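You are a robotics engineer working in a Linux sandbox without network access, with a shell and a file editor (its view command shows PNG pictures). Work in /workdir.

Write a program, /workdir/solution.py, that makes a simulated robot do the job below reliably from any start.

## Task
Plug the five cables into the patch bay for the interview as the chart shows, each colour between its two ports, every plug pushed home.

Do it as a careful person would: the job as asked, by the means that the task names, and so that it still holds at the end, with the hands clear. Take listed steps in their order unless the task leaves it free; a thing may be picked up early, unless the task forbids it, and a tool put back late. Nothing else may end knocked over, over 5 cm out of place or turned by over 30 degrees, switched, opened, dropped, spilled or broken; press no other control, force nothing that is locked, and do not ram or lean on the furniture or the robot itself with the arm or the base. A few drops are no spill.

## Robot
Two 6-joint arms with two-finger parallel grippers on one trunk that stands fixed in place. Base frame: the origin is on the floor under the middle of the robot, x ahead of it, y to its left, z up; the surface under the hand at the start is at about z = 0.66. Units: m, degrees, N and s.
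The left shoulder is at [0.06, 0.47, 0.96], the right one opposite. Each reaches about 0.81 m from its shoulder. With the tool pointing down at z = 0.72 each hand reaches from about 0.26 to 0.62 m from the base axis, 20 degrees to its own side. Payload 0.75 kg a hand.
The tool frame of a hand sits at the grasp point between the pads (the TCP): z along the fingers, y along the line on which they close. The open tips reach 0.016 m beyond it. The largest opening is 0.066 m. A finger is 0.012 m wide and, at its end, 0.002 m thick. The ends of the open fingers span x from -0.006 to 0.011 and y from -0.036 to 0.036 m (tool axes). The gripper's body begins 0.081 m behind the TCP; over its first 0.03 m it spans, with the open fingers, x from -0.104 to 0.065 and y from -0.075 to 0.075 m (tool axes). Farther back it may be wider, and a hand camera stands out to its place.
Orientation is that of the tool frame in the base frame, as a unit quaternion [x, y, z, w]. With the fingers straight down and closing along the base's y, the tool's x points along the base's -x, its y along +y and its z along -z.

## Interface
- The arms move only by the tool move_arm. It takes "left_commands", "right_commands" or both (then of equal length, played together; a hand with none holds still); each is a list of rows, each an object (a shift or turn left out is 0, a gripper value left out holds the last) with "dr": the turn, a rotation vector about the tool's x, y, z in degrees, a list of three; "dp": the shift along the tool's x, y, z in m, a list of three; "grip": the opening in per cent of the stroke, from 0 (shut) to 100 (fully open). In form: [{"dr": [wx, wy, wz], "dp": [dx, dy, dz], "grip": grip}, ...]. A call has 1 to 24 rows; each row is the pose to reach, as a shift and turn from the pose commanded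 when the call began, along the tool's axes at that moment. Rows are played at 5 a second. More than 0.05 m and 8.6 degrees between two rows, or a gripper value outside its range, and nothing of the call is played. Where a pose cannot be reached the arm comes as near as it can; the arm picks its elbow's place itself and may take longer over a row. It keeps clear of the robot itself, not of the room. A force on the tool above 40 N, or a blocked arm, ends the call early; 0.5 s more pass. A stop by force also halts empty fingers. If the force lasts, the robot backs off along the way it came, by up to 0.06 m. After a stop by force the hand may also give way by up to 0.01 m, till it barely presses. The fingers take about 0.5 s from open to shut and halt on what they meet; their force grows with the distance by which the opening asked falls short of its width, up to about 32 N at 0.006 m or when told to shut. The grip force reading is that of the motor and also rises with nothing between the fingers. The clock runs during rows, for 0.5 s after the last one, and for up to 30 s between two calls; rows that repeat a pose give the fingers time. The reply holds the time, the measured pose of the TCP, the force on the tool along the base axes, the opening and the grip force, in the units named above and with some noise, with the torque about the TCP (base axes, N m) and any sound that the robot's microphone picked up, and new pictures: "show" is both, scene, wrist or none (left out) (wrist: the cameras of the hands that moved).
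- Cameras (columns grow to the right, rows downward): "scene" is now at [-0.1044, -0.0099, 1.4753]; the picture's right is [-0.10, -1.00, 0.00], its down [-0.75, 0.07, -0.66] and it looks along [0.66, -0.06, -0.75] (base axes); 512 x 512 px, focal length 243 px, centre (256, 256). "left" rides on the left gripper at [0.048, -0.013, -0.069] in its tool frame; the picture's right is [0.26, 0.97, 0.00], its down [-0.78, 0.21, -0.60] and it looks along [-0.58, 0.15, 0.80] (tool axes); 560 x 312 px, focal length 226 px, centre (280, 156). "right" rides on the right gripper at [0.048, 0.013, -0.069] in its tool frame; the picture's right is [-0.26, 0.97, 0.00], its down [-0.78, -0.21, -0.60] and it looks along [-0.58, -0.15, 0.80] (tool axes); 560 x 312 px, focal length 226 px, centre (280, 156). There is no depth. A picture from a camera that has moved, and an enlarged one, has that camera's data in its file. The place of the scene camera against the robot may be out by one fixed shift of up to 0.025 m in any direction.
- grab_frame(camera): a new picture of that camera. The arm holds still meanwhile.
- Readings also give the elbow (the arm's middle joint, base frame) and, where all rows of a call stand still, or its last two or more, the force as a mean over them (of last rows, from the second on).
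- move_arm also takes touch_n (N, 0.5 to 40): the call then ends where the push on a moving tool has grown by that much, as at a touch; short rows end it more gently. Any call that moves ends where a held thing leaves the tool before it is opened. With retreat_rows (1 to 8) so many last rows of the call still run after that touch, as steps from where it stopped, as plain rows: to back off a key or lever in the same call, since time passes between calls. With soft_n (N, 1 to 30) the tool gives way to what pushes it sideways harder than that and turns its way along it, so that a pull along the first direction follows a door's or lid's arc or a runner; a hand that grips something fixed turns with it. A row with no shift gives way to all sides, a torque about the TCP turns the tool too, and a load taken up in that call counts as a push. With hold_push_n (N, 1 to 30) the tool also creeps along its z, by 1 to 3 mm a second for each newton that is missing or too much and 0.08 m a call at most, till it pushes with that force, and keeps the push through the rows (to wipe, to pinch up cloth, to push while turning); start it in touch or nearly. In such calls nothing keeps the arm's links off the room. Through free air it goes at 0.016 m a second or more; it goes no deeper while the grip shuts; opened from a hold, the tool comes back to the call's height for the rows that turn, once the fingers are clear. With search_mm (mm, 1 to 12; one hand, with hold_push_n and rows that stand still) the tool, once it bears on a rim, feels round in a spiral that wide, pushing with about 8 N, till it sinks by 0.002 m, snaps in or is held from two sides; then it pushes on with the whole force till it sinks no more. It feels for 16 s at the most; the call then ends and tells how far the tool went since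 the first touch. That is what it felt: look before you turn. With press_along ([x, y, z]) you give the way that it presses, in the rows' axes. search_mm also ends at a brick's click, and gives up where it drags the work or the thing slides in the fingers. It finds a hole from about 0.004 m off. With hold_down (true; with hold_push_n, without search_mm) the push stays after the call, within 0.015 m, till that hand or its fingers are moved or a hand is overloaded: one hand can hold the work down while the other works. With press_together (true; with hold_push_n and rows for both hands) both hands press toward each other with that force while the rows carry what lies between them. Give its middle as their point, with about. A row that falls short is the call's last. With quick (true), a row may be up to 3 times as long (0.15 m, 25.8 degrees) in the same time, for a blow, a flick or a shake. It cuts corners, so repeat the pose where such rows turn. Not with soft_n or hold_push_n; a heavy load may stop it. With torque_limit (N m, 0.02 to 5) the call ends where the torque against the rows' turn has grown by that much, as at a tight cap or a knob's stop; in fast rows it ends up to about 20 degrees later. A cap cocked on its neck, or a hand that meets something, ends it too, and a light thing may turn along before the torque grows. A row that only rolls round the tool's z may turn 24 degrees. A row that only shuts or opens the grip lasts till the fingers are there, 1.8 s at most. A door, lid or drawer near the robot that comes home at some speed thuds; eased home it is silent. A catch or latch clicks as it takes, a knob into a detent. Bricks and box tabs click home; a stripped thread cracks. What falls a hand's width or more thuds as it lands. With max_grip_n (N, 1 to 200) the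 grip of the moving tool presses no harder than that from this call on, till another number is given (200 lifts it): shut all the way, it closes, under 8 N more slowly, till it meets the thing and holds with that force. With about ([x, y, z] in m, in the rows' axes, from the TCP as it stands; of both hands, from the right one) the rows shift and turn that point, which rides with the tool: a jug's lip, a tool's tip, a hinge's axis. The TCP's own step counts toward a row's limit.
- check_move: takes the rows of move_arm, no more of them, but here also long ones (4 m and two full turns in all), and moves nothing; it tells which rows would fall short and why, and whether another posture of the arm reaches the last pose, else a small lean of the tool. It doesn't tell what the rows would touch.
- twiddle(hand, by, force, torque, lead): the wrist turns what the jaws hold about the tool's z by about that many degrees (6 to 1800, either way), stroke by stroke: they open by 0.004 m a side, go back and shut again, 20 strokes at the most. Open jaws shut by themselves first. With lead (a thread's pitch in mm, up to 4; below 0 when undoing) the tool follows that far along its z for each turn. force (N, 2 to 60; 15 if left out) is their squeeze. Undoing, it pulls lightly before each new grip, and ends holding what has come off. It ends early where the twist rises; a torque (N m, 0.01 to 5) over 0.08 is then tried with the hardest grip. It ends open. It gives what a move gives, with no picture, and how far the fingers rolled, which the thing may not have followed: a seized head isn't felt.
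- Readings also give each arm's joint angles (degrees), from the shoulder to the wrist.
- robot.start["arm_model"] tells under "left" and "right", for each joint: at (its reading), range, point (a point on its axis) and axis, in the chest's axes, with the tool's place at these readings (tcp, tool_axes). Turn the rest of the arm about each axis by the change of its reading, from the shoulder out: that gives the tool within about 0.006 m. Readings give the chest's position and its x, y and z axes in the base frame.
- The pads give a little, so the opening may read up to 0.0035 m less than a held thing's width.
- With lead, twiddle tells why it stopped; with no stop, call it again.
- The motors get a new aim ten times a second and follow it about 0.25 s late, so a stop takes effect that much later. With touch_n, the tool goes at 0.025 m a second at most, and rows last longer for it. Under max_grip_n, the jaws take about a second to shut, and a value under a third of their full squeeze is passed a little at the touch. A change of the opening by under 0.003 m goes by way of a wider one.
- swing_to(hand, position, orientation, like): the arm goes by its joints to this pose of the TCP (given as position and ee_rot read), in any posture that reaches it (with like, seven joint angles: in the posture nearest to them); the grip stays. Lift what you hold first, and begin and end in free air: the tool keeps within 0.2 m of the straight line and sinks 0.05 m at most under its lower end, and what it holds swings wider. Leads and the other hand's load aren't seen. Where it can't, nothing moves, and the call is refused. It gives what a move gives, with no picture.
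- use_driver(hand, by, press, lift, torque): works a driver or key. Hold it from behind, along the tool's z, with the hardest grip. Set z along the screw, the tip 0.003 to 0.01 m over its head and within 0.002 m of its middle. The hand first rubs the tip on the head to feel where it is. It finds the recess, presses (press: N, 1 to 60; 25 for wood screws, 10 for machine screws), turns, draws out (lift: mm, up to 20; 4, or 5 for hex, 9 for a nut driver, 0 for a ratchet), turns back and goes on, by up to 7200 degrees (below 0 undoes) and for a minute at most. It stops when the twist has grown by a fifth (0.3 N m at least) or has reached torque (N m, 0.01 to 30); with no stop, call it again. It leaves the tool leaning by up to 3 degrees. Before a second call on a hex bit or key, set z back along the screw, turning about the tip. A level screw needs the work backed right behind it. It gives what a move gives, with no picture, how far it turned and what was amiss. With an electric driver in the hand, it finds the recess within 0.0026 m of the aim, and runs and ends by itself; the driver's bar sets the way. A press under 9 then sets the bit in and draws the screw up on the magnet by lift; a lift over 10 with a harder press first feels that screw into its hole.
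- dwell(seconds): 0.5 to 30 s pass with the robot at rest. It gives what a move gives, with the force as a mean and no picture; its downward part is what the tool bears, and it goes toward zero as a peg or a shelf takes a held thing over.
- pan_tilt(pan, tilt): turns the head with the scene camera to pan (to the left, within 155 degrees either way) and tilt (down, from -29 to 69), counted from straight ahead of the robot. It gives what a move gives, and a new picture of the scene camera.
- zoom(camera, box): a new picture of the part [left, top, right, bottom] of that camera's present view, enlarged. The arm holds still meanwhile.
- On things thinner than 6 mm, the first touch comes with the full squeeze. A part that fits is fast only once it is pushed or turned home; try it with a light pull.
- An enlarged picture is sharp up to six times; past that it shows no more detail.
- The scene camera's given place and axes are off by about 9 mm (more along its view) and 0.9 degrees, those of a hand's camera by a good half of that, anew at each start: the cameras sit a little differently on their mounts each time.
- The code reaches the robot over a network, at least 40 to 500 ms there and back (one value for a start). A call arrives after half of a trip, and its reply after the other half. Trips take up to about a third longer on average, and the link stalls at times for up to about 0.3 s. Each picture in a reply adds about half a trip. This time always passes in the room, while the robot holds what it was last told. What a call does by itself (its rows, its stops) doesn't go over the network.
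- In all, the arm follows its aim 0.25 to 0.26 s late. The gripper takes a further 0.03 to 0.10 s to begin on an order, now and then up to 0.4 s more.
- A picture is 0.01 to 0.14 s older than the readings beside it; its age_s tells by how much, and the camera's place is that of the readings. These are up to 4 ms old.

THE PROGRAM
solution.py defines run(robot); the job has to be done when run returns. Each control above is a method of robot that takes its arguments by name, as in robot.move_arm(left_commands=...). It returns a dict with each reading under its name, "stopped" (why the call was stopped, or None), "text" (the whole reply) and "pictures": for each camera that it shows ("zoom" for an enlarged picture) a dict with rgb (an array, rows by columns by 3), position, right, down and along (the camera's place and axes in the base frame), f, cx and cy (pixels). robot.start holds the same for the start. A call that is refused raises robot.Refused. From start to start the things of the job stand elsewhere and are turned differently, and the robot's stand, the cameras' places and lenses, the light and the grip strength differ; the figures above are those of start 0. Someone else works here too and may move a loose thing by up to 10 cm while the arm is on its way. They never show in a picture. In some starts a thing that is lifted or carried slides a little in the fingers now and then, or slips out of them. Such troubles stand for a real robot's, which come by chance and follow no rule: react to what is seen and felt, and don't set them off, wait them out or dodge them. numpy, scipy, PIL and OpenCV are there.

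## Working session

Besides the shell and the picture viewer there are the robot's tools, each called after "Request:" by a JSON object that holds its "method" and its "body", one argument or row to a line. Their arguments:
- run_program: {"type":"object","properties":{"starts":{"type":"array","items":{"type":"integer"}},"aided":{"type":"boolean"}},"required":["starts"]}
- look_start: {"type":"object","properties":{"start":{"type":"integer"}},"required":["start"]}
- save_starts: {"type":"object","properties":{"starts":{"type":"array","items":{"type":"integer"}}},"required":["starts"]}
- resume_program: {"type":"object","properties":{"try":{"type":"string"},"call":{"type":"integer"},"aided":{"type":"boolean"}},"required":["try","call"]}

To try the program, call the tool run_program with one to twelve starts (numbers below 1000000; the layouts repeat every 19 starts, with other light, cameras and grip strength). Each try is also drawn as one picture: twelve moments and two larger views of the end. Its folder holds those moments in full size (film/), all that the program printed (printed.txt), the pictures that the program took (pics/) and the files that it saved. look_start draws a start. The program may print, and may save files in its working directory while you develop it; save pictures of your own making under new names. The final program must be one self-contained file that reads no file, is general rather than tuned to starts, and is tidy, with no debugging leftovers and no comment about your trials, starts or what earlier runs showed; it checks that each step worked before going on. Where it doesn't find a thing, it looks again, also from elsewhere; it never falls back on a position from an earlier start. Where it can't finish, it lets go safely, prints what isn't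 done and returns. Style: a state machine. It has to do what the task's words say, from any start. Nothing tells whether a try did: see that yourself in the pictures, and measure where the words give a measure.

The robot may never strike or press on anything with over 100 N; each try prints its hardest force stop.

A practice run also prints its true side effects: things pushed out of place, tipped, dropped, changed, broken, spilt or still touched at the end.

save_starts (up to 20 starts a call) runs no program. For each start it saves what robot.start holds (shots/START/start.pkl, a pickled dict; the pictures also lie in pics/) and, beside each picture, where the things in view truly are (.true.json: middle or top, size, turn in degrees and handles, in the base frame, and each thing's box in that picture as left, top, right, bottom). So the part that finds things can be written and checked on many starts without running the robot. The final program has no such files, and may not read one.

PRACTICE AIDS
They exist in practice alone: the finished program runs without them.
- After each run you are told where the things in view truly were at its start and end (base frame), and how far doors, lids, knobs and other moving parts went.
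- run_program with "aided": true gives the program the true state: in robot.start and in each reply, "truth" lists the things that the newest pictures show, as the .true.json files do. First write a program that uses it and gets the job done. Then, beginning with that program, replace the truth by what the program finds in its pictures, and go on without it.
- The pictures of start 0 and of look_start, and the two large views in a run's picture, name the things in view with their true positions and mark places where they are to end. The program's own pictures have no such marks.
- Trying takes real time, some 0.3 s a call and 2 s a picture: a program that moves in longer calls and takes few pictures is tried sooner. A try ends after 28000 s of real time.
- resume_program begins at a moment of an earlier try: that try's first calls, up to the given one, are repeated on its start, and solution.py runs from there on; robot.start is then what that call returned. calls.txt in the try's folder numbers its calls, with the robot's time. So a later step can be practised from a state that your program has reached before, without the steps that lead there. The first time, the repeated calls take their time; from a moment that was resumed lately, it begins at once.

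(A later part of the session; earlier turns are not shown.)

```bash
cd /workdir; grep -v '^\s*$' runs/013_start0/printed.txt | grep -v -e creep -e travel | cut -c1-190
```

```text
0 #0 - === survey 
3 #3 l mount [-4.8 -5.4 -3.6] 0.7893
6 #6 r mount [0.2 2.5 3.6] 0.8765
6 #8 - scene bay [0.479 -0.095 0.709] [-0.017 0.233 -0.335] 0.9165 116.6
11 #10 r bay [2.9 -14.1 -1.4] [2.1 1.4 -1.2] 434.4 0.905 63.6
14 #12 - room [0.483 -0.112 0.705] 0.6825
14 #14 - === plan 
14 #15 l route yellow 3 barrel 0 32 left 6.485 [0.515 0.243 0.667] [0.991 0.131 -0.019] [37.1 41.6 106.5 -68.5 22.4 107.3]
14 #15 - === pick 
23 #18 l spot [[12.2 -46.4 2.5] [9.0 -5.0 2.9]]
25 #20 l sight [-7.4 -3.4 5.7] [0.2 0.5 -5.0] 65.92 0.8095 | true-seen [-4.1 9.8 -5.1]
27 #21 l settle [-4.2 2.6 -6.2] [0.323 0.589 -0.258]
28 #22 l settle [-0.9 0.4 -3.7] [0.241 0.589 0.433]
28 #23 l sight [-0.4 1.9 -0.6] [0.000 0.006 -0.110] 69.03 0.8234 | true-seen [-3.7 7.9 -4.5]
31 #24 l settle [-2.3 0.3 -3.3] [0.026 0.216 0.005]
32 #25 l settle [-0.7 0.4 -2.7] [0.304 0.368 -0.155]
32 #26 l sight [-0.186 0.106 -0.383] [-0.003 0.031 0.047] 48.85 0.788 | true-seen [-3.5 7.8 -4.1]
34 #27 l settle [-1.1 0.7 0.4] [-0.031 -0.323 -0.166]
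35 #28 l gripped 0.0129 [-3.7 1.3 5.7]
38 #29 - === approach 
38 #30 l held [-0.9 0.2 10.8] 30.95 0.6638 39.26 0.7542 | true-seen [-3.3 6.8 -5.4]
40 #32 l bay [3.4 -4.7 6.5] [0.9 -1.9 -2.1] 312.8 0.8714 42.34
40 #33 l held [-2.9 0.8 10.0] 31.25 1.626 26.95 0.6723 | true-seen [-0.8 6.1 -7.8]
43 #35 l follow [-0.3 -1.7 -0.8] [-0.009 -0.188 -0.291] 238.8 0.9255
45 #36 l settle [-0.7 3.6 -4.0] [0.405 0.487 0.264]
46 #37 l settle [1.6 0.2 -0.3] [-0.060 -0.120 0.180]
46 #38 l follow [0.568 -0.783 0.965] [-0.067 -0.037 -0.060] 95.69 0.8779
46 #39 l held [-4.2 -0.1 13.9] 30.11 0.4957 27.95 0.736 | true-seen [-4.5 7.1 -4.5]
46 #39 l follow [-0.207 0.191 0.120] [0.013 0.001 -0.008] 12.48 0.6567
46 #39 - === insert 
48 #40 l settle [-1.9 1.2 -5.8] [0.481 0.365 0.027]
49 #41 l settle [-1.6 5.2 -7.9] [0.810 0.363 0.122]
55 #46 l held [-2.0 0.2 11.2] 30.71 0.5478 46.15 0.9272 | true-seen [-1.7 6.8 -5.8]
55 #46 l follow [-0.336 0.622 -0.335] [0.044 -0.009 -0.013] 18.15 0.9074
55 #46 l lined [-6.1 0.9 0.8] [0.251 -0.642] True | true mid [-6.0 1.0 1.0] yaw 0 tilt 0 bay [0.565 -0.110 0.704]
56 #47 l push 0 [-3.5 -1.7 3.7] [-1.5 3.1 0.9] 
58 #48 l push 0 [-1.2 -1.7 2.7] [-2.6 3.4 0.9] 
58 #49 l push 0 [0.9 -0.6 2.9] [-3.0 3.1 2.4] 
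59 #50 l push 0 [1.8 -1.4 1.4] [-2.8 5.9 1.2] 
61 #51 l push 2 [4.1 0.1 1.0] [-3.5 1.2 -1.6] 
62 #52 l push 2 [6.0 0.1 0.8] [-4.3 3.5 -1.4] 
63 #53 l push 2 [10.2 0.3 0.3] [-4.1 4.8 -1.3] 
64 #54 l push 2 [13.3 0.2 0.4] [-5.9 5.3 0.4] 
65 #55 l push 2 [16.6 0.0 0.6] [-6.1 5.6 0.9] 
66 #56 l push 2 [18.1 0.4 0.2] [-9.1 8.7 2.7] 
67 #57 l push 2 [19.0 0.3 0.1] [-10.4 10.7 3.8] 
69 #58 l push 4 [22.8 0.5 -0.2] [-9.4 5.3 4.5] 
70 #59 l push 4 [23.2 0.4 -0.2] [-12.7 8.3 5.0] 
72 #60 l push 6 [28.0 0.5 0.1] [-12.0 6.0 1.0] 
74 #61 l push 6 [30.5 0.2 0.2] [-14.9 10.7 2.4] snap
76 #62 l pushed home | true mid [30.0 0.0 0.0] yaw 0 tilt 1 bay [0.565 -0.110 0.704]
81 #65 - === plan 
83 #67 l route yellow 9 pin 0 5 right 10.26 [0.518 0.196 0.668] [0.827 0.562 -0.023] [29.2 55.7 65.4 -3.6 56.9 65.4]
83 #67 - === pick 
88 #70 l spot [[2.1 6.7 1.1]]
89 #72 l sight [-1.8 -2.4 2.2] [-0.028 -0.068 -0.618] 52.7 0.8911 | true-seen [-3.3 -2.8 2.2]
92 #73 l settle [-0.760 0.017 -0.985] [0.031 -0.086 -0.330]
92 #74 l sight [-0.9 -1.0 0.1] [0.3 -0.1 2.8] 60.37 0.8253 | true-seen [-2.5 -1.7 1.6]
94 #75 l settle [-2.6 0.6 -2.9] [-0.025 0.595 0.299]
95 #76 l settle [-0.2 0.2 -1.5] [0.247 0.076 0.080]
95 #77 l sight [0.157 -0.443 0.706] [0.071 -0.089 0.283] 62.06 0.9208 | true-seen [-2.7 -1.3 0.8]
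97 #78 l settle [1.6 -0.6 1.9] [-0.004 -0.546 -0.287]
98 #79 l settle [1.6 -0.4 1.8] [-0.323 -0.278 -0.070]
99 #80 l gripped 0.005 [-6.2 3.6 8.6]
102 #81 - === hand_over 
102 #81 l refused 
102 #81 l refused 
104 #82 l refused 
105 #83 l refused 
107 #84 l stop stopped (left hand): the held thing left the tool; the commanded pose is now the measured one
Trouble: the plug slipped out of the fingers
107 #84 - === recover 
Not done: ports [5, 7, 4, 6, 9, 2, 8, 1, 10]
```

```bash
cd /workdir && wc -l src/*.py && cat build.sh && cat src/a_arm.py
```

```text
  209 src/a_arm.py
  385 src/b_see.py
  166 src/c_hand.py
  132 src/d_port.py
   45 src/e1.py
   74 src/e2.py
   39 src/e3.py
  252 src/f_job.py
   37 src/x_dev.py
 1339 total
cd /workdir/src; cat a_arm.py b_see.py c_hand.py d_port.py $(ls e_chart.py 2>/dev/null) f_job.py x_dev.py > ../solution.py; python -m py_compile ../solution.py
import numpy as np
import cv2
from scipy import ndimage, optimize
from scipy.spatial.transform import Rotation

X, Y, Z = np.eye(3)
DOWN = np.diag([-1.0, 1.0, -1.0])


def turn(axis, degrees):
    return Rotation.from_rotvec(np.radians(degrees) * np.asarray(axis, float)).as_matrix()


def rotvec(matrix):
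    return Rotation.from_matrix(matrix).as_rotvec()


def rotmat(vector):
    return Rotation.from_rotvec(vector).as_matrix()


def unit(vector):
    return vector / np.linalg.norm(vector, axis=-1, keepdims=True)


def norm(vector):
    return float(np.linalg.norm(vector))


def attitude(yaw=0.0, roll=0.0, lean=0.0):
    """Tool axes for a plug that points along yaw, the fingers leaning toward its tip."""
    return turn(Z, yaw) @ turn(X, roll) @ turn(Y, -lean) @ DOWN


class Trouble(Exception):
    """A step did not work out."""


class Kinematics:
    """Forward and inverse kinematics of one arm's six moving joints."""

    JOINTS = [0, 1, 3, 4, 5, 6]

    def __init__(self, start, side):
        model, chest = start["arm_model"][side], np.array(start["chest position"])
        self.home = np.radians(model["at"])[self.JOINTS]
        self.limits = np.radians(model["range"])[self.JOINTS]
        self.points = np.array(model["point"])[self.JOINTS] + chest
        self.axes = unit(np.array(model["axis"])[self.JOINTS])
        self.tcp = np.array(model["tcp"]) + chest
        self.tool = Rotation.from_matrix(np.array(model["tool_axes"]).T).as_matrix()

    def forward(self, q):
        """Position, axes and Jacobian of the tool."""
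        R, t, axes, points = np.eye(3), np.zeros(3), [], []
        for axis, point, step in zip(self.axes, self.points, rotmat(self.axes * (q - self.home)[:, None])):
            axes.append(R @ axis)
            points.append(R @ point + t)
            R, t = R @ step, R @ (point - step @ point) + t
        p, axes = R @ self.tcp + t, np.array(axes)
        return p, R @ self.tool, np.vstack([np.cross(axes, p - np.array(points)).T, axes.T])

    def inverse(self, p, R, q, calm=0.0):
        """The joint angles next to q that reach the pose, or None.

        With calm, a nearly straight wrist gives up a little of the turn rather than spin the forearm.
        """
        first, forearm = q[3], np.eye(6)[3] * calm
        scale = np.array([10, 10, 10, 1, 1, 1, 1])
        for _ in range(50):
            here, axes, J = self.forward(q)
            error = scale * np.r_[p - here, rotvec(R @ axes.T), calm * (first - q[3])]
            J = scale[:, None] * np.vstack([J, forearm])
            step = np.linalg.solve(J.T @ J + 1e-6 * np.eye(6), J.T @ error)
            if np.abs(step).max() < 1e-4:
                return q if norm(p - here) < 0.001 else None
            q = q + step * min(1.0, 0.5 / np.abs(step).max())
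        return None

    def postures(self, p, R):
        """The postures that reach the pose with some room left at every joint."""
        for wrist in (1.0, -1.0, 0.4):
            q = self.inverse(p, R, np.r_[self.home[:3], 0.0, wrist, 0.0], calm=0.02)
            if q is not None and 0.35 < q[2] < np.pi:
                break
        else:
            return []
        found = []
        for twin in (q, q * [1, 1, 1, 1, -1, 1] + [0, 0, 0, np.pi, 0, np.pi]):
            twin = (twin + np.pi) % (2 * np.pi) - np.pi
            if np.all((twin > self.limits[:, 0] + 0.03) & (twin < self.limits[:, 1] - 0.03)):
                found.append(twin)
        return found


class Arm:
    """One arm: its readings, the pose that it was last told, and its moves."""

    STIFFNESS = np.array([60.0, 150, 150, 25, 60, 8])
    # Friction: how far a joint's command has to lead, either way, before the joint follows.
    SLACK = np.radians([[-0.18, -1.1, -0.55, -0.35, -0.35, -0.35], [0.18, 0.45, 0.55, 0.35, 0.35, 0.35]])

    def __init__(self, robot, side):
        self.robot, self.side = robot, side
        self.sign = 1 if side == "left" else -1
        self.kin = Kinematics(robot.start, side)
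        self.slack = self.SLACK.copy()
        self.read(robot.start)
        self.aim, self.aim_axes = self.p.copy(), self.R.copy()

    def read(self, reply):
        self.reply = reply
        self.p = np.array(reply[self.side + "_position"])
        self.R = Rotation.from_quat(reply[self.side + "_ee_rot"]).as_matrix()
        self.q = np.radians(reply[self.side + "_joint angles"])[Kinematics.JOINTS]
        self.force = np.array(reply[self.side + "_ft_force"])
        self.width = reply[self.side + "_grip_width"]

    def take_reply(self, reply, p, R):
        """Notes where a call left the arm; tells whether it ran to its end."""
        self.read(reply)
        whole = not reply["stopped"] and "out of reach" not in reply["text"]
        self.aim, self.aim_axes = (p, R) if whole else (self.p.copy(), self.R.copy())
        trace(self, "stop", reply["stopped"] or "out of reach") if not whole else None
        if "left the tool" in (reply["stopped"] or ""):
            raise Trouble("the plug slipped out of the fingers")
        return whole

    def play(self, poses, grip=None, **options):
        """Sends the poses as rows."""
        for first in range(0, len(poses), 24):
            part = poses[first:first + 24]
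            rows = [{"dp": (self.aim_axes.T @ (p - self.aim)).tolist(),
                     "dr": np.degrees(rotvec(self.aim_axes.T @ R)).tolist()} for p, R in part]
            if grip is not None:
                rows[0]["grip"] = float(np.clip(100 * grip / 0.066, 0, 100))
            if not self.take_reply(self.robot.move_arm(**{self.side + "_commands": rows}, **options), *part[-1]):
                return False
        return True

    def steps_to(self, p, R, step):
        twist = rotvec(R @ self.aim_axes.T)
        count = int(max(1, np.ceil(norm(p - self.aim) / step), np.ceil(np.degrees(norm(twist)) / 5)))
        return [(self.aim + (p - self.aim) * k / count, rotmat(twist * k / count) @ self.aim_axes)
                for k in range(1, count + 1)]

    def shift(self, offset, step=0.02, **options):
        return self.play(self.steps_to(self.aim + offset, self.aim_axes, step), **options)

    def set_grip(self, width):
        return self.play([(self.aim, self.aim_axes)], grip=width)

    def rise(self, height):
        """Lifts the hand with the wrist as it is, which keeps a nearly straight wrist from spinning."""
        q, poses = self.q.copy(), []
        p0, R0, _ = self.kin.forward(q)
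        count = int(np.ceil(height / 0.012))
        for _ in range(count):
            q[:3] += np.linalg.lstsq(self.kin.forward(q)[2][:3, :3], Z * height / count, rcond=0.05)[0]
            p, R, _ = self.kin.forward(q)
            poses.append((self.aim + p - p0, R @ R0.T @ self.aim_axes))
        return self.play(poses)

    def posture(self, p, R):
        """The handiest posture for the pose, or None."""
        cost = lambda q: np.abs(q - self.q)[3:].sum() + 1.5 * abs(q[3])
        return min(self.kin.postures(p, R), key=cost, default=None)

    def swing(self, p, R, q):
        """Goes by the joints to the pose, in the posture q."""
        reply = self.robot.swing_to(hand=self.side, position=p.tolist(), like=np.degrees(np.insert(q, 2, 0)).tolist(),
                                    orientation=Rotation.from_matrix(R).as_quat().tolist())
        return self.take_reply(reply, p, R)

    def joints_to(self, J, p, R):
        """The small change of the joints that takes the tool from its reading to the pose."""
        scale = np.array([10, 10, 10, 1, 1, 1])
        J = scale[:, None] * J
        return np.linalg.solve(J.T @ J + 3e-4 * np.eye(6), J.T @ (scale * np.r_[p - self.p, rotvec(R @ self.R.T)]))

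    def led_by(self, J, lead):
        move = J @ lead
        return self.p + move[:3], rotmat(move[3:]) @ self.R

    def steer(self, p, R, step=0.01, **options):
        """One move that is to bring the reading itself to the pose: each joint first takes up its slack."""
        J, before = self.kin.forward(self.q)[2], self.q
        wanted, lead = self.joints_to(J, p, R), self.joints_to(J, self.aim, self.aim_axes)
        way = np.sign(wanted) * (np.abs(wanted) > np.radians([0.03, 0.03, 0.04, 0.15, 0.1, 0.2]))
        side, joints, width = (way > 0).astype(int), np.arange(6), self.SLACK[1] - self.SLACK[0]
        taken_up = way * np.maximum(way * lead, way * self.slack[side, joints] - 0.1 * width)
        lead = np.where(way != 0, taken_up, lead)
        whole = self.play(self.steps_to(*self.led_by(J, lead + wanted), step), **options)
        if whole:
            lead = self.joints_to(self.kin.forward(self.q)[2], self.aim, self.aim_axes)
            learnt = np.clip((lead + self.slack[side, joints]) / 2, *(self.SLACK[side, joints] + [-0.3 * width, 0.3 * width]))
            moved = way * (self.q - before) > np.radians(0.15)
            self.slack[side[moved], joints[moved]] = learnt[moved]
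        return whole

    def settle(self, p, R, within, tries=3, **options):
        """Steers till the reading is that near to the pose."""
        for _ in range(tries):
            if not self.steer(p, R, **options):
                return False
            trace(self, "settle", (self.p - p) * 1000, np.degrees(rotvec(self.R @ R.T)))
            if norm(self.p - p) < within and norm(rotvec(self.R @ R.T)) < 12 * within:
                break
        return True
```

```bash
cd /workdir && cat src/b_see.py
```

```text
# ---------------------------------------------------------------- pictures and edge fitting

FINGER_TIP, FINGER_HALF, FINGER_THICK = 0.016, 0.005, 0.002
FINGER_FLARE, FINGER_WEDGE, FINGER_SLOPE = 0.2, 0.42, 0.08
# Cross-sections of a finger's blade and knuckle: height along the tool, half width, inner and outer face.
FINGER_PARTS = (((0.016, 0.005, 0.0, 0.002), (-0.045, 0.0175, 0.005, 0.028)),
                ((-0.036, 0.015, 0.008, 0.038), (-0.050, 0.015, 0.008, 0.055)))


class View:
    """A picture with its camera."""

    def __init__(self, picture, shift=0.0, hand=None, twist=np.eye(3)):
        self.rgb = np.asarray(picture["rgb"], np.float32)[..., :3]
        self.origin = np.array(picture["position"], float) + shift
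        self.hand = hand
        axes = np.array([picture["right"], picture["down"], picture["along"]], float).T
        self.axes = twist @ Rotation.from_matrix(axes).as_matrix()
        self.f = float(picture["f"])
        self.centre = np.array([picture["cx"], picture["cy"]], float) - 0.5
        self.size = np.array(self.rgb.shape[1::-1])

    def local(self, points):
        return (points - self.origin) @ self.axes

    def project(self, points):
        local = self.local(points)
        return self.centre + self.f * local[..., :2] / np.maximum(local[..., 2:], 1e-3)

    def ray(self, pixels):
        flat = (np.asarray(pixels, float) - self.centre) / self.f
        return unit(np.concatenate([flat, np.ones_like(flat[..., :1])], axis=-1) @ self.axes.T)

    def on_level(self, pixels, height):
        ray = self.ray(pixels)
        return self.origin + ray * (height - self.origin[2]) / np.minimum(ray[..., 2:], -1e-3)

    def holds(self, pixels, margin=0.0):
        return np.all((pixels >= margin) & (pixels <= self.size - 1 - margin), axis=-1)

    def box_round(self, point, times):
        """The part of the picture round the point that a zoom enlarges so many times."""
        half = self.size / 2 / times
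        middle = np.clip(self.project(point), half, self.size - half)
        return [int(edge) for edge in np.r_[middle - half, middle + half]]

    def mix(self, weights):
        return self.rgb @ np.asarray(weights, np.float32)

    def finger_mask(self, sides=(-1, 1), margin=0.001):
        """Where the fingers of the camera's own hand cover the picture."""
        mask = np.zeros(self.rgb.shape[:2], np.uint8)
        if self.hand is not None:
            p, R, width = self.hand
            for side in sides:
                for part in FINGER_PARTS:
                    corners = [(x * half, side * (width / 2 + y), z)
                               for z, half, inner, outer in part for x in (-1, 1) for y in (inner, outer)]
                    pixels = self.project(np.array(corners) @ R.T + p)
                    cv2.fillConvexPoly(mask, cv2.convexHull(np.rint(pixels).astype(np.int32)), 1)
        grow = 2 * int(round(margin * self.f / 0.09)) + 1
        return cv2.dilate(mask, cv2.getStructuringElement(cv2.MORPH_ELLIPSE, (grow, grow))) > 0

    def shows(self, points, covered):
        """Which points lie in the picture and outside the mask."""
        pixels = self.project(points)
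        column, row = np.clip(np.rint(pixels), 0, self.size - 1).astype(int).T
        return self.holds(pixels, 2) & (self.local(points)[:, 2] > 0.02) & ~covered[row, column]


def sample(image, pixels):
    pixels = np.asarray(pixels, np.float32)
    return cv2.remap(image, pixels[..., 0], pixels[..., 1], cv2.INTER_LINEAR, borderMode=cv2.BORDER_REPLICATE)


def find_edges(image, pixels, normals, reach):
    """Along each normal: the offset, in pixels, of the best edge, and its steepness.

    In a grey image an edge is a fall in brightness, in a colour image any change.
    """
    steps = np.arange(-np.ceil(reach) - 1.5, np.ceil(reach) + 1.6, 0.5)
    line = pixels[:, None] + steps[:, None] * normals[:, None]
    across = normals[:, None, ::-1] * [1, -1]
    left, middle, right = (sample(image, line + side * across) for side in (-1.0, 0.0, 1.0))
    profile = (left + middle + right) / 3
    fall, skew = profile[:, :-2] - profile[:, 2:], (left - right)[:, 1:-1]
    if image.ndim == 3:
        fall, skew = np.linalg.norm(fall, axis=2), np.linalg.norm(skew, axis=2)
    fall, steps = fall - 0.5 * np.abs(skew), steps[1:-1]
    peaks = (fall[:, 1:-1] >= fall[:, :-2]) & (fall[:, 1:-1] >= fall[:, 2:])
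    best = 1 + np.argmax(peaks * fall[:, 1:-1] * np.exp(-(steps[1:-1] / reach) ** 2), axis=1)
    rows = np.arange(len(pixels))
    before, peak, after = (fall[rows, best + k] for k in (-1, 0, 1))
    fine = 0.25 * (before - after) / np.minimum(before - 2 * peak + after, -1e-6)
    return steps[best] + np.clip(fine, -0.25, 0.25), peak * peaks[rows, best - 1]


class Fit:
    """A model's pose, how well it is known (covariance), and how well each point of its outline met an edge."""

    def __init__(self, p, R, doubt, met=np.zeros(1)):
        self.p, self.R, self.doubt, self.met = p, R, doubt, met

    @classmethod
    def guess(cls, p, R, shift, twist, axes=np.eye(3)):
        """A pose that may be off by shift (m) and twist (degrees) along the axes."""
        spread = np.kron(np.eye(2), axes) * np.r_[np.ones(3) * shift, np.ones(3) * np.radians(twist)]
        return cls(np.asarray(p, float), R, spread @ spread.T)

    def scatter(self, count):
        """This pose and others that are as likely."""
        steps = np.random.default_rng(0).multivariate_normal(np.zeros(6), self.doubt, count - 1)
        return [self] + [Fit(self.p + step[:3], rotmat(step[3:]) @ self.R, self.doubt) for step in steps]


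def fit_edges(view, image, outline, prior, reaches, contrast, start=None):
    """Moves a rigid model till its outline lies on the picture's edges.

    outline(p, R) gives points on the edges, their tangents, and directions toward the darker side.
    """
    p, R = (start or prior).p, (start or prior).R
    known = np.linalg.inv(prior.doubt)
    for reach in reaches:
        points, tangents, outward = outline(p, R)
        if len(points) < 8:
            return Fit(prior.p, prior.R, prior.doubt)
        pixels = view.project(points)
        along = unit(view.project(points + 1e-4 * tangents) - pixels + 1e-12)
        normals = along[:, ::-1] * [1, -1]
        normals *= np.where(np.sum(normals * (view.project(points + 1e-4 * outward) - pixels), 1) < 0, -1, 1)[:, None]
        offsets, steepness = find_edges(image, pixels, normals, reach)
        local = view.local(points)
        local[:, 2] = np.maximum(local[:, 2], 0.02)
        strong = view.holds(pixels, 2) * np.clip(2 * steepness / contrast - 1, 0, 1)
        slope = np.c_[normals, -np.sum(normals * local[:, :2], 1) / local[:, 2]] * view.f / local[:, 2:]
        slope = slope @ view.axes.T
        J = np.c_[slope, np.cross(points - p, slope)]
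        drift = np.r_[p - prior.p, rotvec(R @ prior.R.T)]
        step = np.zeros(6)
        for width in (reach, 0.6 * reach, 0.4 * reach):
            met = strong * np.clip(1 - ((offsets - J @ step) / max(width, 1.5)) ** 2, 0, 1) ** 2
            scaled = J * (met / (0.5 * reach) ** 2)[:, None]
            information = scaled.T @ J + known
            step = np.linalg.solve(information, scaled.T @ offsets - known @ drift)
        p, R = p + step[:3], rotmat(step[3:]) @ R
    return Fit(p, R, np.linalg.inv(information), met)


def rigid(points, tangents, outward):
    return lambda p, R: (points @ R.T + p, tangents @ R.T, outward @ R.T)


def fit_fingertips(view):
    """How far the camera sits from where the view has it (tool axes), and how well the fingertips fit."""
    p, R, width = view.hand
    parts = []
    for side in (-1, 1):
        corner = np.array([FINGER_HALF, side * width / 2, FINGER_TIP])
        for start, way, length, bright in (
                (corner, -X, 2 * FINGER_HALF, Z - 0.3 * side * Y),
                (corner + side * FINGER_THICK * Y, unit(np.array([FINGER_FLARE, side * FINGER_WEDGE, -1])), 0.02, X),
                (corner - 2 * FINGER_HALF * X, unit(np.array([-FINGER_FLARE, side * FINGER_SLOPE, -1])), 0.02, -side * Y)):
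            parts += [(start + way * k, way, -bright) for k in np.arange(0.001, length - 0.0005, 0.001)]
    outline = rigid(*(np.array(column) for column in zip(*parts)))
    image = np.log(view.rgb.max(2) + 20)
    prior = Fit.guess(p, R, 0.007, 0.01)
    fits = [fit_edges(view, image, outline, prior, (20, 12, 8, 5, 3, 2, 1.5), 0.15, start) for start in prior.scatter(8)]
    best = max(fits, key=lambda fit: fit.met.mean())
    return R.T @ (p - best.p), best.met.mean()


# ---------------------------------------------------------------- the patch bay

# The bay's frame lies amid the row of ports, x into the bay, z up.
PORT_COUNT, PORT_PITCH, PORT_HEIGHT = 12, 0.036, 0.045
RING_RADIUS, HOLE_RADIUS = 0.00875, 0.00375
BAY_WIDTH, BAY_DEPTH, BAY_TOP = 0.46, 0.16, 0.043
STRIP_END, STRIP_GAP, STRIP_LOW, STRIP_HIGH = 0.2163, 0.001, 0.0102, 0.038
DESK = 0.66


def port_place(index):
    return Y * PORT_PITCH * ((PORT_COUNT - 1) / 2 - index)


def bay_edges():
    """Points, tangents and dark sides of the rings and the label strips."""
    parts = []

    def straight(a, b, dark, spacing):
        a, b = np.array(a, float), np.array(b, float)
        count = int(norm(b - a) / spacing)
        parts.extend((a + (b - a) * (k + 0.5) / count, unit(b - a), dark) for k in range(count))

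    for index in range(PORT_COUNT):
        for radius, count, sign in ((RING_RADIUS, 24, 1), (HOLE_RADIUS, 8, -1)):
            for angle in np.arange(count) * 2 * np.pi / count:
                spoke = np.array([0, np.cos(angle), np.sin(angle)])
                parts.append((port_place(index) + radius * spoke, np.cross(X, spoke), sign * spoke))
    straight((0, -STRIP_END, STRIP_LOW), (0, STRIP_END, STRIP_LOW), -Z, 0.004)
    straight((0, -STRIP_END, STRIP_HIGH), (0, STRIP_END, STRIP_HIGH), Z, 0.004)
    for side in (-1, 1):
        straight((0, side * STRIP_END, STRIP_LOW), (0, side * STRIP_END, STRIP_HIGH), side * Y, 0.002)
        straight((0, side * STRIP_GAP, STRIP_LOW), (0, side * STRIP_GAP, STRIP_HIGH), -side * Y, 0.002)
    return [np.array(column) for column in zip(*parts)]


BAY_EDGES = bay_edges()


def bay_image(view):
    return np.sqrt(view.rgb.min(2) + 5)


def bay_outline(view, covered, origin=0.0):
    def outline(p, R):
        points, tangents, outward = rigid(BAY_EDGES[0] - origin, *BAY_EDGES[1:])(p, R)
        free = view.shows(points, covered)
        return points[free], tangents[free], outward[free]
    return outline


def bay_score(fit):
    return fit.met.sum() - 0.5 * (1 - fit.met).sum()


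def search_bay(view, prior, covered, tries, reaches):
    """The bay near the prior pose; the row of ports repeats, so its shifts by whole ports are tried too."""
    image, outline = bay_image(view), bay_outline(view, covered)
    best = max((fit_edges(view, image, outline, prior, reaches, 0.8, start) for start in prior.scatter(tries)),
               key=lambda fit: fit.met.sum())
    shifted = []
    for ports in range(-4, 5):
        start = Fit(best.p + ports * PORT_PITCH * best.R[:, 1], best.R, prior.doubt)
        shifted.append(fit_edges(view, image, outline, start, reaches[-3:], 0.8))
    best, second = sorted(shifted, key=bay_score, reverse=True)[:2]
    best.margin = bay_score(best) - bay_score(second)
    return best


def spot_bay(view):
    """Rough poses of the bay on the desk: where a bright strip lies over a dark band, between dark ends."""
    along = np.linspace(-0.2, 0.2, 15)
    bright = [(0, y, z) for y in along for z in (0.015, 0.033)]
    dark = [(x, y, z) for y in along for x, z in ((0, -0.015), (0.075, BAY_TOP), (0.145, BAY_TOP))]
    ends = [(x, side * 0.222, BAY_TOP) for side in (-1, 1) for x in (0.04, 0.07, 0.1, 0.13, 0.15)]
    image = np.sqrt(cv2.GaussianBlur(view.rgb.max(2), (0, 0), 1.5))
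    places = np.stack(np.meshgrid(np.arange(0.30, 0.66, 0.004), np.arange(-0.3, 0.3, 0.008), DESK + PORT_HEIGHT), -1)
    places, found = places.reshape(-1, 3), []
    for yaw in np.arange(-24, 25, 2):
        R = turn(Z, yaw)
        level = lambda points: sample(image, view.project(places[:, None] + np.array(points) @ R.T)).mean(1)
        score = 2 * level(bright) - 1.5 * level(dark) - 0.5 * level(ends)
        found.append((score.max(), places[score.argmax()], R))
    return max(found, key=lambda entry: entry[0])[1:]


# ---------------------------------------------------------------- plugs

# A plug's frame lies amid its barrel, x toward the tip.
BARREL_RADIUS, BARREL_END, PIN_RADIUS, PIN_END, PIN_TIP = 0.00745, 0.0141, 0.00315, 0.0438, 0.045
SEATED = 0.015
RELIEF = ((-0.016, 0.005), (-0.019, 0.0047), (-0.022, 0.0043), (-0.025, 0.004))
# For each colour: its hue, how far that may stray, and a mix of red, green and blue in which it stands out.
COLOURS = {"red": (0, 14, (1, -2, 1)), "yellow": (49, 11, (-1, 2, -1)), "green": (125, 35, (-1, 2, -1)),
           "blue": (220, 20, (-1.4, 0, 1.4)), "purple": (272, 22, (1, -2, 1))}


def frame_along(axis):
    side = unit(np.cross(Z + 0.01 * Y, axis))
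    return np.column_stack([axis, side, np.cross(axis, side)])


def cylinder_outline(eye, radius, first, last, count):
    """Points, tangents and outer sides of the outline of a cylinder along x, seen from eye."""
    toward = unit(eye * [0, 1, 1] + 1e-9)
    aside = np.cross(X, toward)
    graze = np.arccos(np.clip(radius / (eye @ toward + 1e-9), 0, 1))
    spokes = lambda angles: np.outer(np.cos(angles), toward) + np.outer(np.sin(angles), aside)
    parts = []
    for side, end in ((-1, first), (1, last)):
        spoke = spokes(np.full(count, side * graze))
        stations = np.linspace(first + 0.0015, last - 0.0015, count)[:, None] * X
        parts.append((stations + radius * spoke, np.tile(X, (count, 1)), spoke))
        facing = side * (eye[0] - end) > 0
        spoke = spokes(np.linspace(graze, 2 * np.pi - graze, count) if facing else np.linspace(-graze, graze, count))
        parts.append((end * X + radius * spoke, np.cross(X, spoke), spoke + side * X))
    return [np.vstack(column) for column in zip(*parts)]


def plug_outline(view, covered, with_pin):
    """The outline of a plug, less what the plug itself or the mask hides."""
    def outline(p, R):
        eye = (view.origin - p) @ R
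        parts = [cylinder_outline(eye, BARREL_RADIUS, -BARREL_END, BARREL_END, 24)]
        discs = list(RELIEF)
        if with_pin:
            pin = cylinder_outline(eye, PIN_RADIUS, BARREL_END, PIN_END, 16)
            parts.append([column[pin[0][:, 0] > BARREL_END + 0.001] for column in pin])
            discs.append((BARREL_END - 1e-5, BARREL_RADIUS + 0.0004))
        points, tangents, outward = (np.vstack(column) for column in zip(*parts))
        free = view.shows(points @ R.T + p, covered)
        for station, radius in discs:
            share = (station - eye[0]) / (points[:, 0] - eye[0] + 1e-9)
            passing = np.linalg.norm((eye + share[:, None] * (points - eye))[:, 1:], axis=1)
            free &= ~((share > 0) & (share < 0.99) & (passing < radius))
        return points[free] @ R.T + p, tangents[free] @ R.T, outward[free] @ R.T
    return outline


def plug_mask(view, centre, axis):
    """Where a plug covers the picture."""
    mask, R = np.zeros(view.rgb.shape[:2], np.uint8), frame_along(axis)
    for radius, first, last in ((BARREL_RADIUS + 0.0006, -0.025, BARREL_END), (PIN_RADIUS + 0.0006, 0.0, PIN_END)):
        points = cylinder_outline((view.origin - centre) @ R, radius, first, last, 12)[0]
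        cv2.fillConvexPoly(mask, cv2.convexHull(np.rint(view.project(points @ R.T + centre)).astype(np.int32)), 1)
    return mask > 0


def fit_plug(view, colour, prior, covered, tries):
    """The plug of that colour near the prior pose: first by its colour, then by all its edges."""
    scale = view.f / max(view.local(prior.p)[2], 0.03)
    reaches = np.maximum(2.0, scale * np.array([4, 3, 2, 1.5, 1, 0.6]) / 1000)
    image, outline = view.mix(COLOURS[colour][2]), plug_outline(view, covered, False)
    fits = [fit_edges(view, image, outline, prior, reaches, 12, start) for start in prior.scatter(tries)]
    rough = max(fits, key=lambda fit: fit.met.sum())
    reaches = np.maximum(1.5, scale * np.array([1, 0.8, 0.6, 0.4, 0.3]) / 1000)
    fine = fit_edges(view, np.sqrt(view.rgb + 5), plug_outline(view, covered, True), prior, reaches, 0.6, rough)
    fine.coloured = rough.met.sum()
    return fine


def colour_mask(view, colour):
    hue, saturation, value = cv2.split(cv2.cvtColor(cv2.GaussianBlur(view.rgb, (0, 0), 0.7), cv2.COLOR_RGB2HSV))
    middle, stray, _ = COLOURS[colour]
    least = 0.45 if colour in ("red", "yellow") else 0.25
    return (np.abs((hue - middle + 180) % 360 - 180) < stray) & (saturation > least) & (value > 30)


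def point_to_tip(view, colour, fit):
    """Turns the fit round if its tip lies at the end with the black sleeve and the cable."""
    mask, light = colour_mask(view, colour).astype(np.float32), np.log(view.rgb.max(2) + 10)

    def rear_signs(axis):
        def patch(image, stations, radius):
            offsets = [k * radius * fit.R[:, 1] for k in (-1, 0, 1)]
            return sample(image, view.project(fit.p + np.array(stations)[:, None, None] * axis + offsets))
        sleeve = patch(light, (0.018, 0.02, 0.022, 0.024), 0.0012).mean(1).min()
        return 1.5 * patch(mask, (0.029, 0.033, 0.037, 0.041), 0.0025).max(1).mean() - sleeve

    fit.sureness = rear_signs(-fit.R[:, 0]) - rear_signs(fit.R[:, 0])
    if fit.sureness < 0:
        fit.R, fit.sureness = frame_along(-fit.R[:, 0]), -fit.sureness
    return fit


def spot_plugs(view, colour, covered):
    """The plugs of that colour that lie on the desk or a tray."""
    level = DESK + 0.011
    pixels = np.stack(np.meshgrid(np.arange(view.size[0]), np.arange(view.size[1])), -1)
    places = view.on_level(pixels, level)
    scale = view.f / np.maximum(view.local(places)[..., 2], 0.03)
    on_desk = (np.abs(places[..., 0] - 0.42) < 0.3) & (np.abs(places[..., 1]) < 0.72)
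    thickness = ndimage.distance_transform_edt(colour_mask(view, colour) & on_desk & ~covered) / scale
    labels, count = ndimage.label((thickness > 0.0042) & (thickness * scale > 1.9))
    image, outline, found = view.mix(COLOURS[colour][2]), plug_outline(view, covered, False), []
    for row, column in ndimage.center_of_mass(thickness ** 4, labels, range(1, count + 1)):
        reaches = np.maximum(2.0, scale[int(row), int(column)] * np.array([6, 4, 3, 2, 1.5, 1]) / 1000)
        centre = view.on_level([column, row], level)
        priors = [Fit.guess(centre, turn(Z, yaw), (0.008, 0.008, 0.006), (1, 5, 20), turn(Z, yaw)) for yaw in range(0, 180, 20)]
        fit = max((fit_edges(view, image, outline, prior, reaches, 12) for prior in priors), key=lambda fit: fit.met.sum())
        if fit.met.sum() > 30 and all(norm(fit.p - other.p) > 0.012 for other in found):
            found.append(point_to_tip(view, colour, fit))
    return found


def find_wall(view):
    """How far ahead the wooden desk top ends, where the wall stands."""
    hue, saturation, _ = cv2.split(cv2.cvtColor(view.rgb, cv2.COLOR_RGB2HSV))
    wood = ndimage.binary_opening((hue > 15) & (hue < 38) & (saturation > 0.33), np.ones((3, 3)))
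    places = view.on_level(np.argwhere(wood)[:, ::-1], DESK)
    ahead = places[(np.abs(places[:, 1]) < 0.6) & (places[:, 0] < 0.85), 0]
    return np.percentile(ahead, 99) if len(ahead) else 0.0
```

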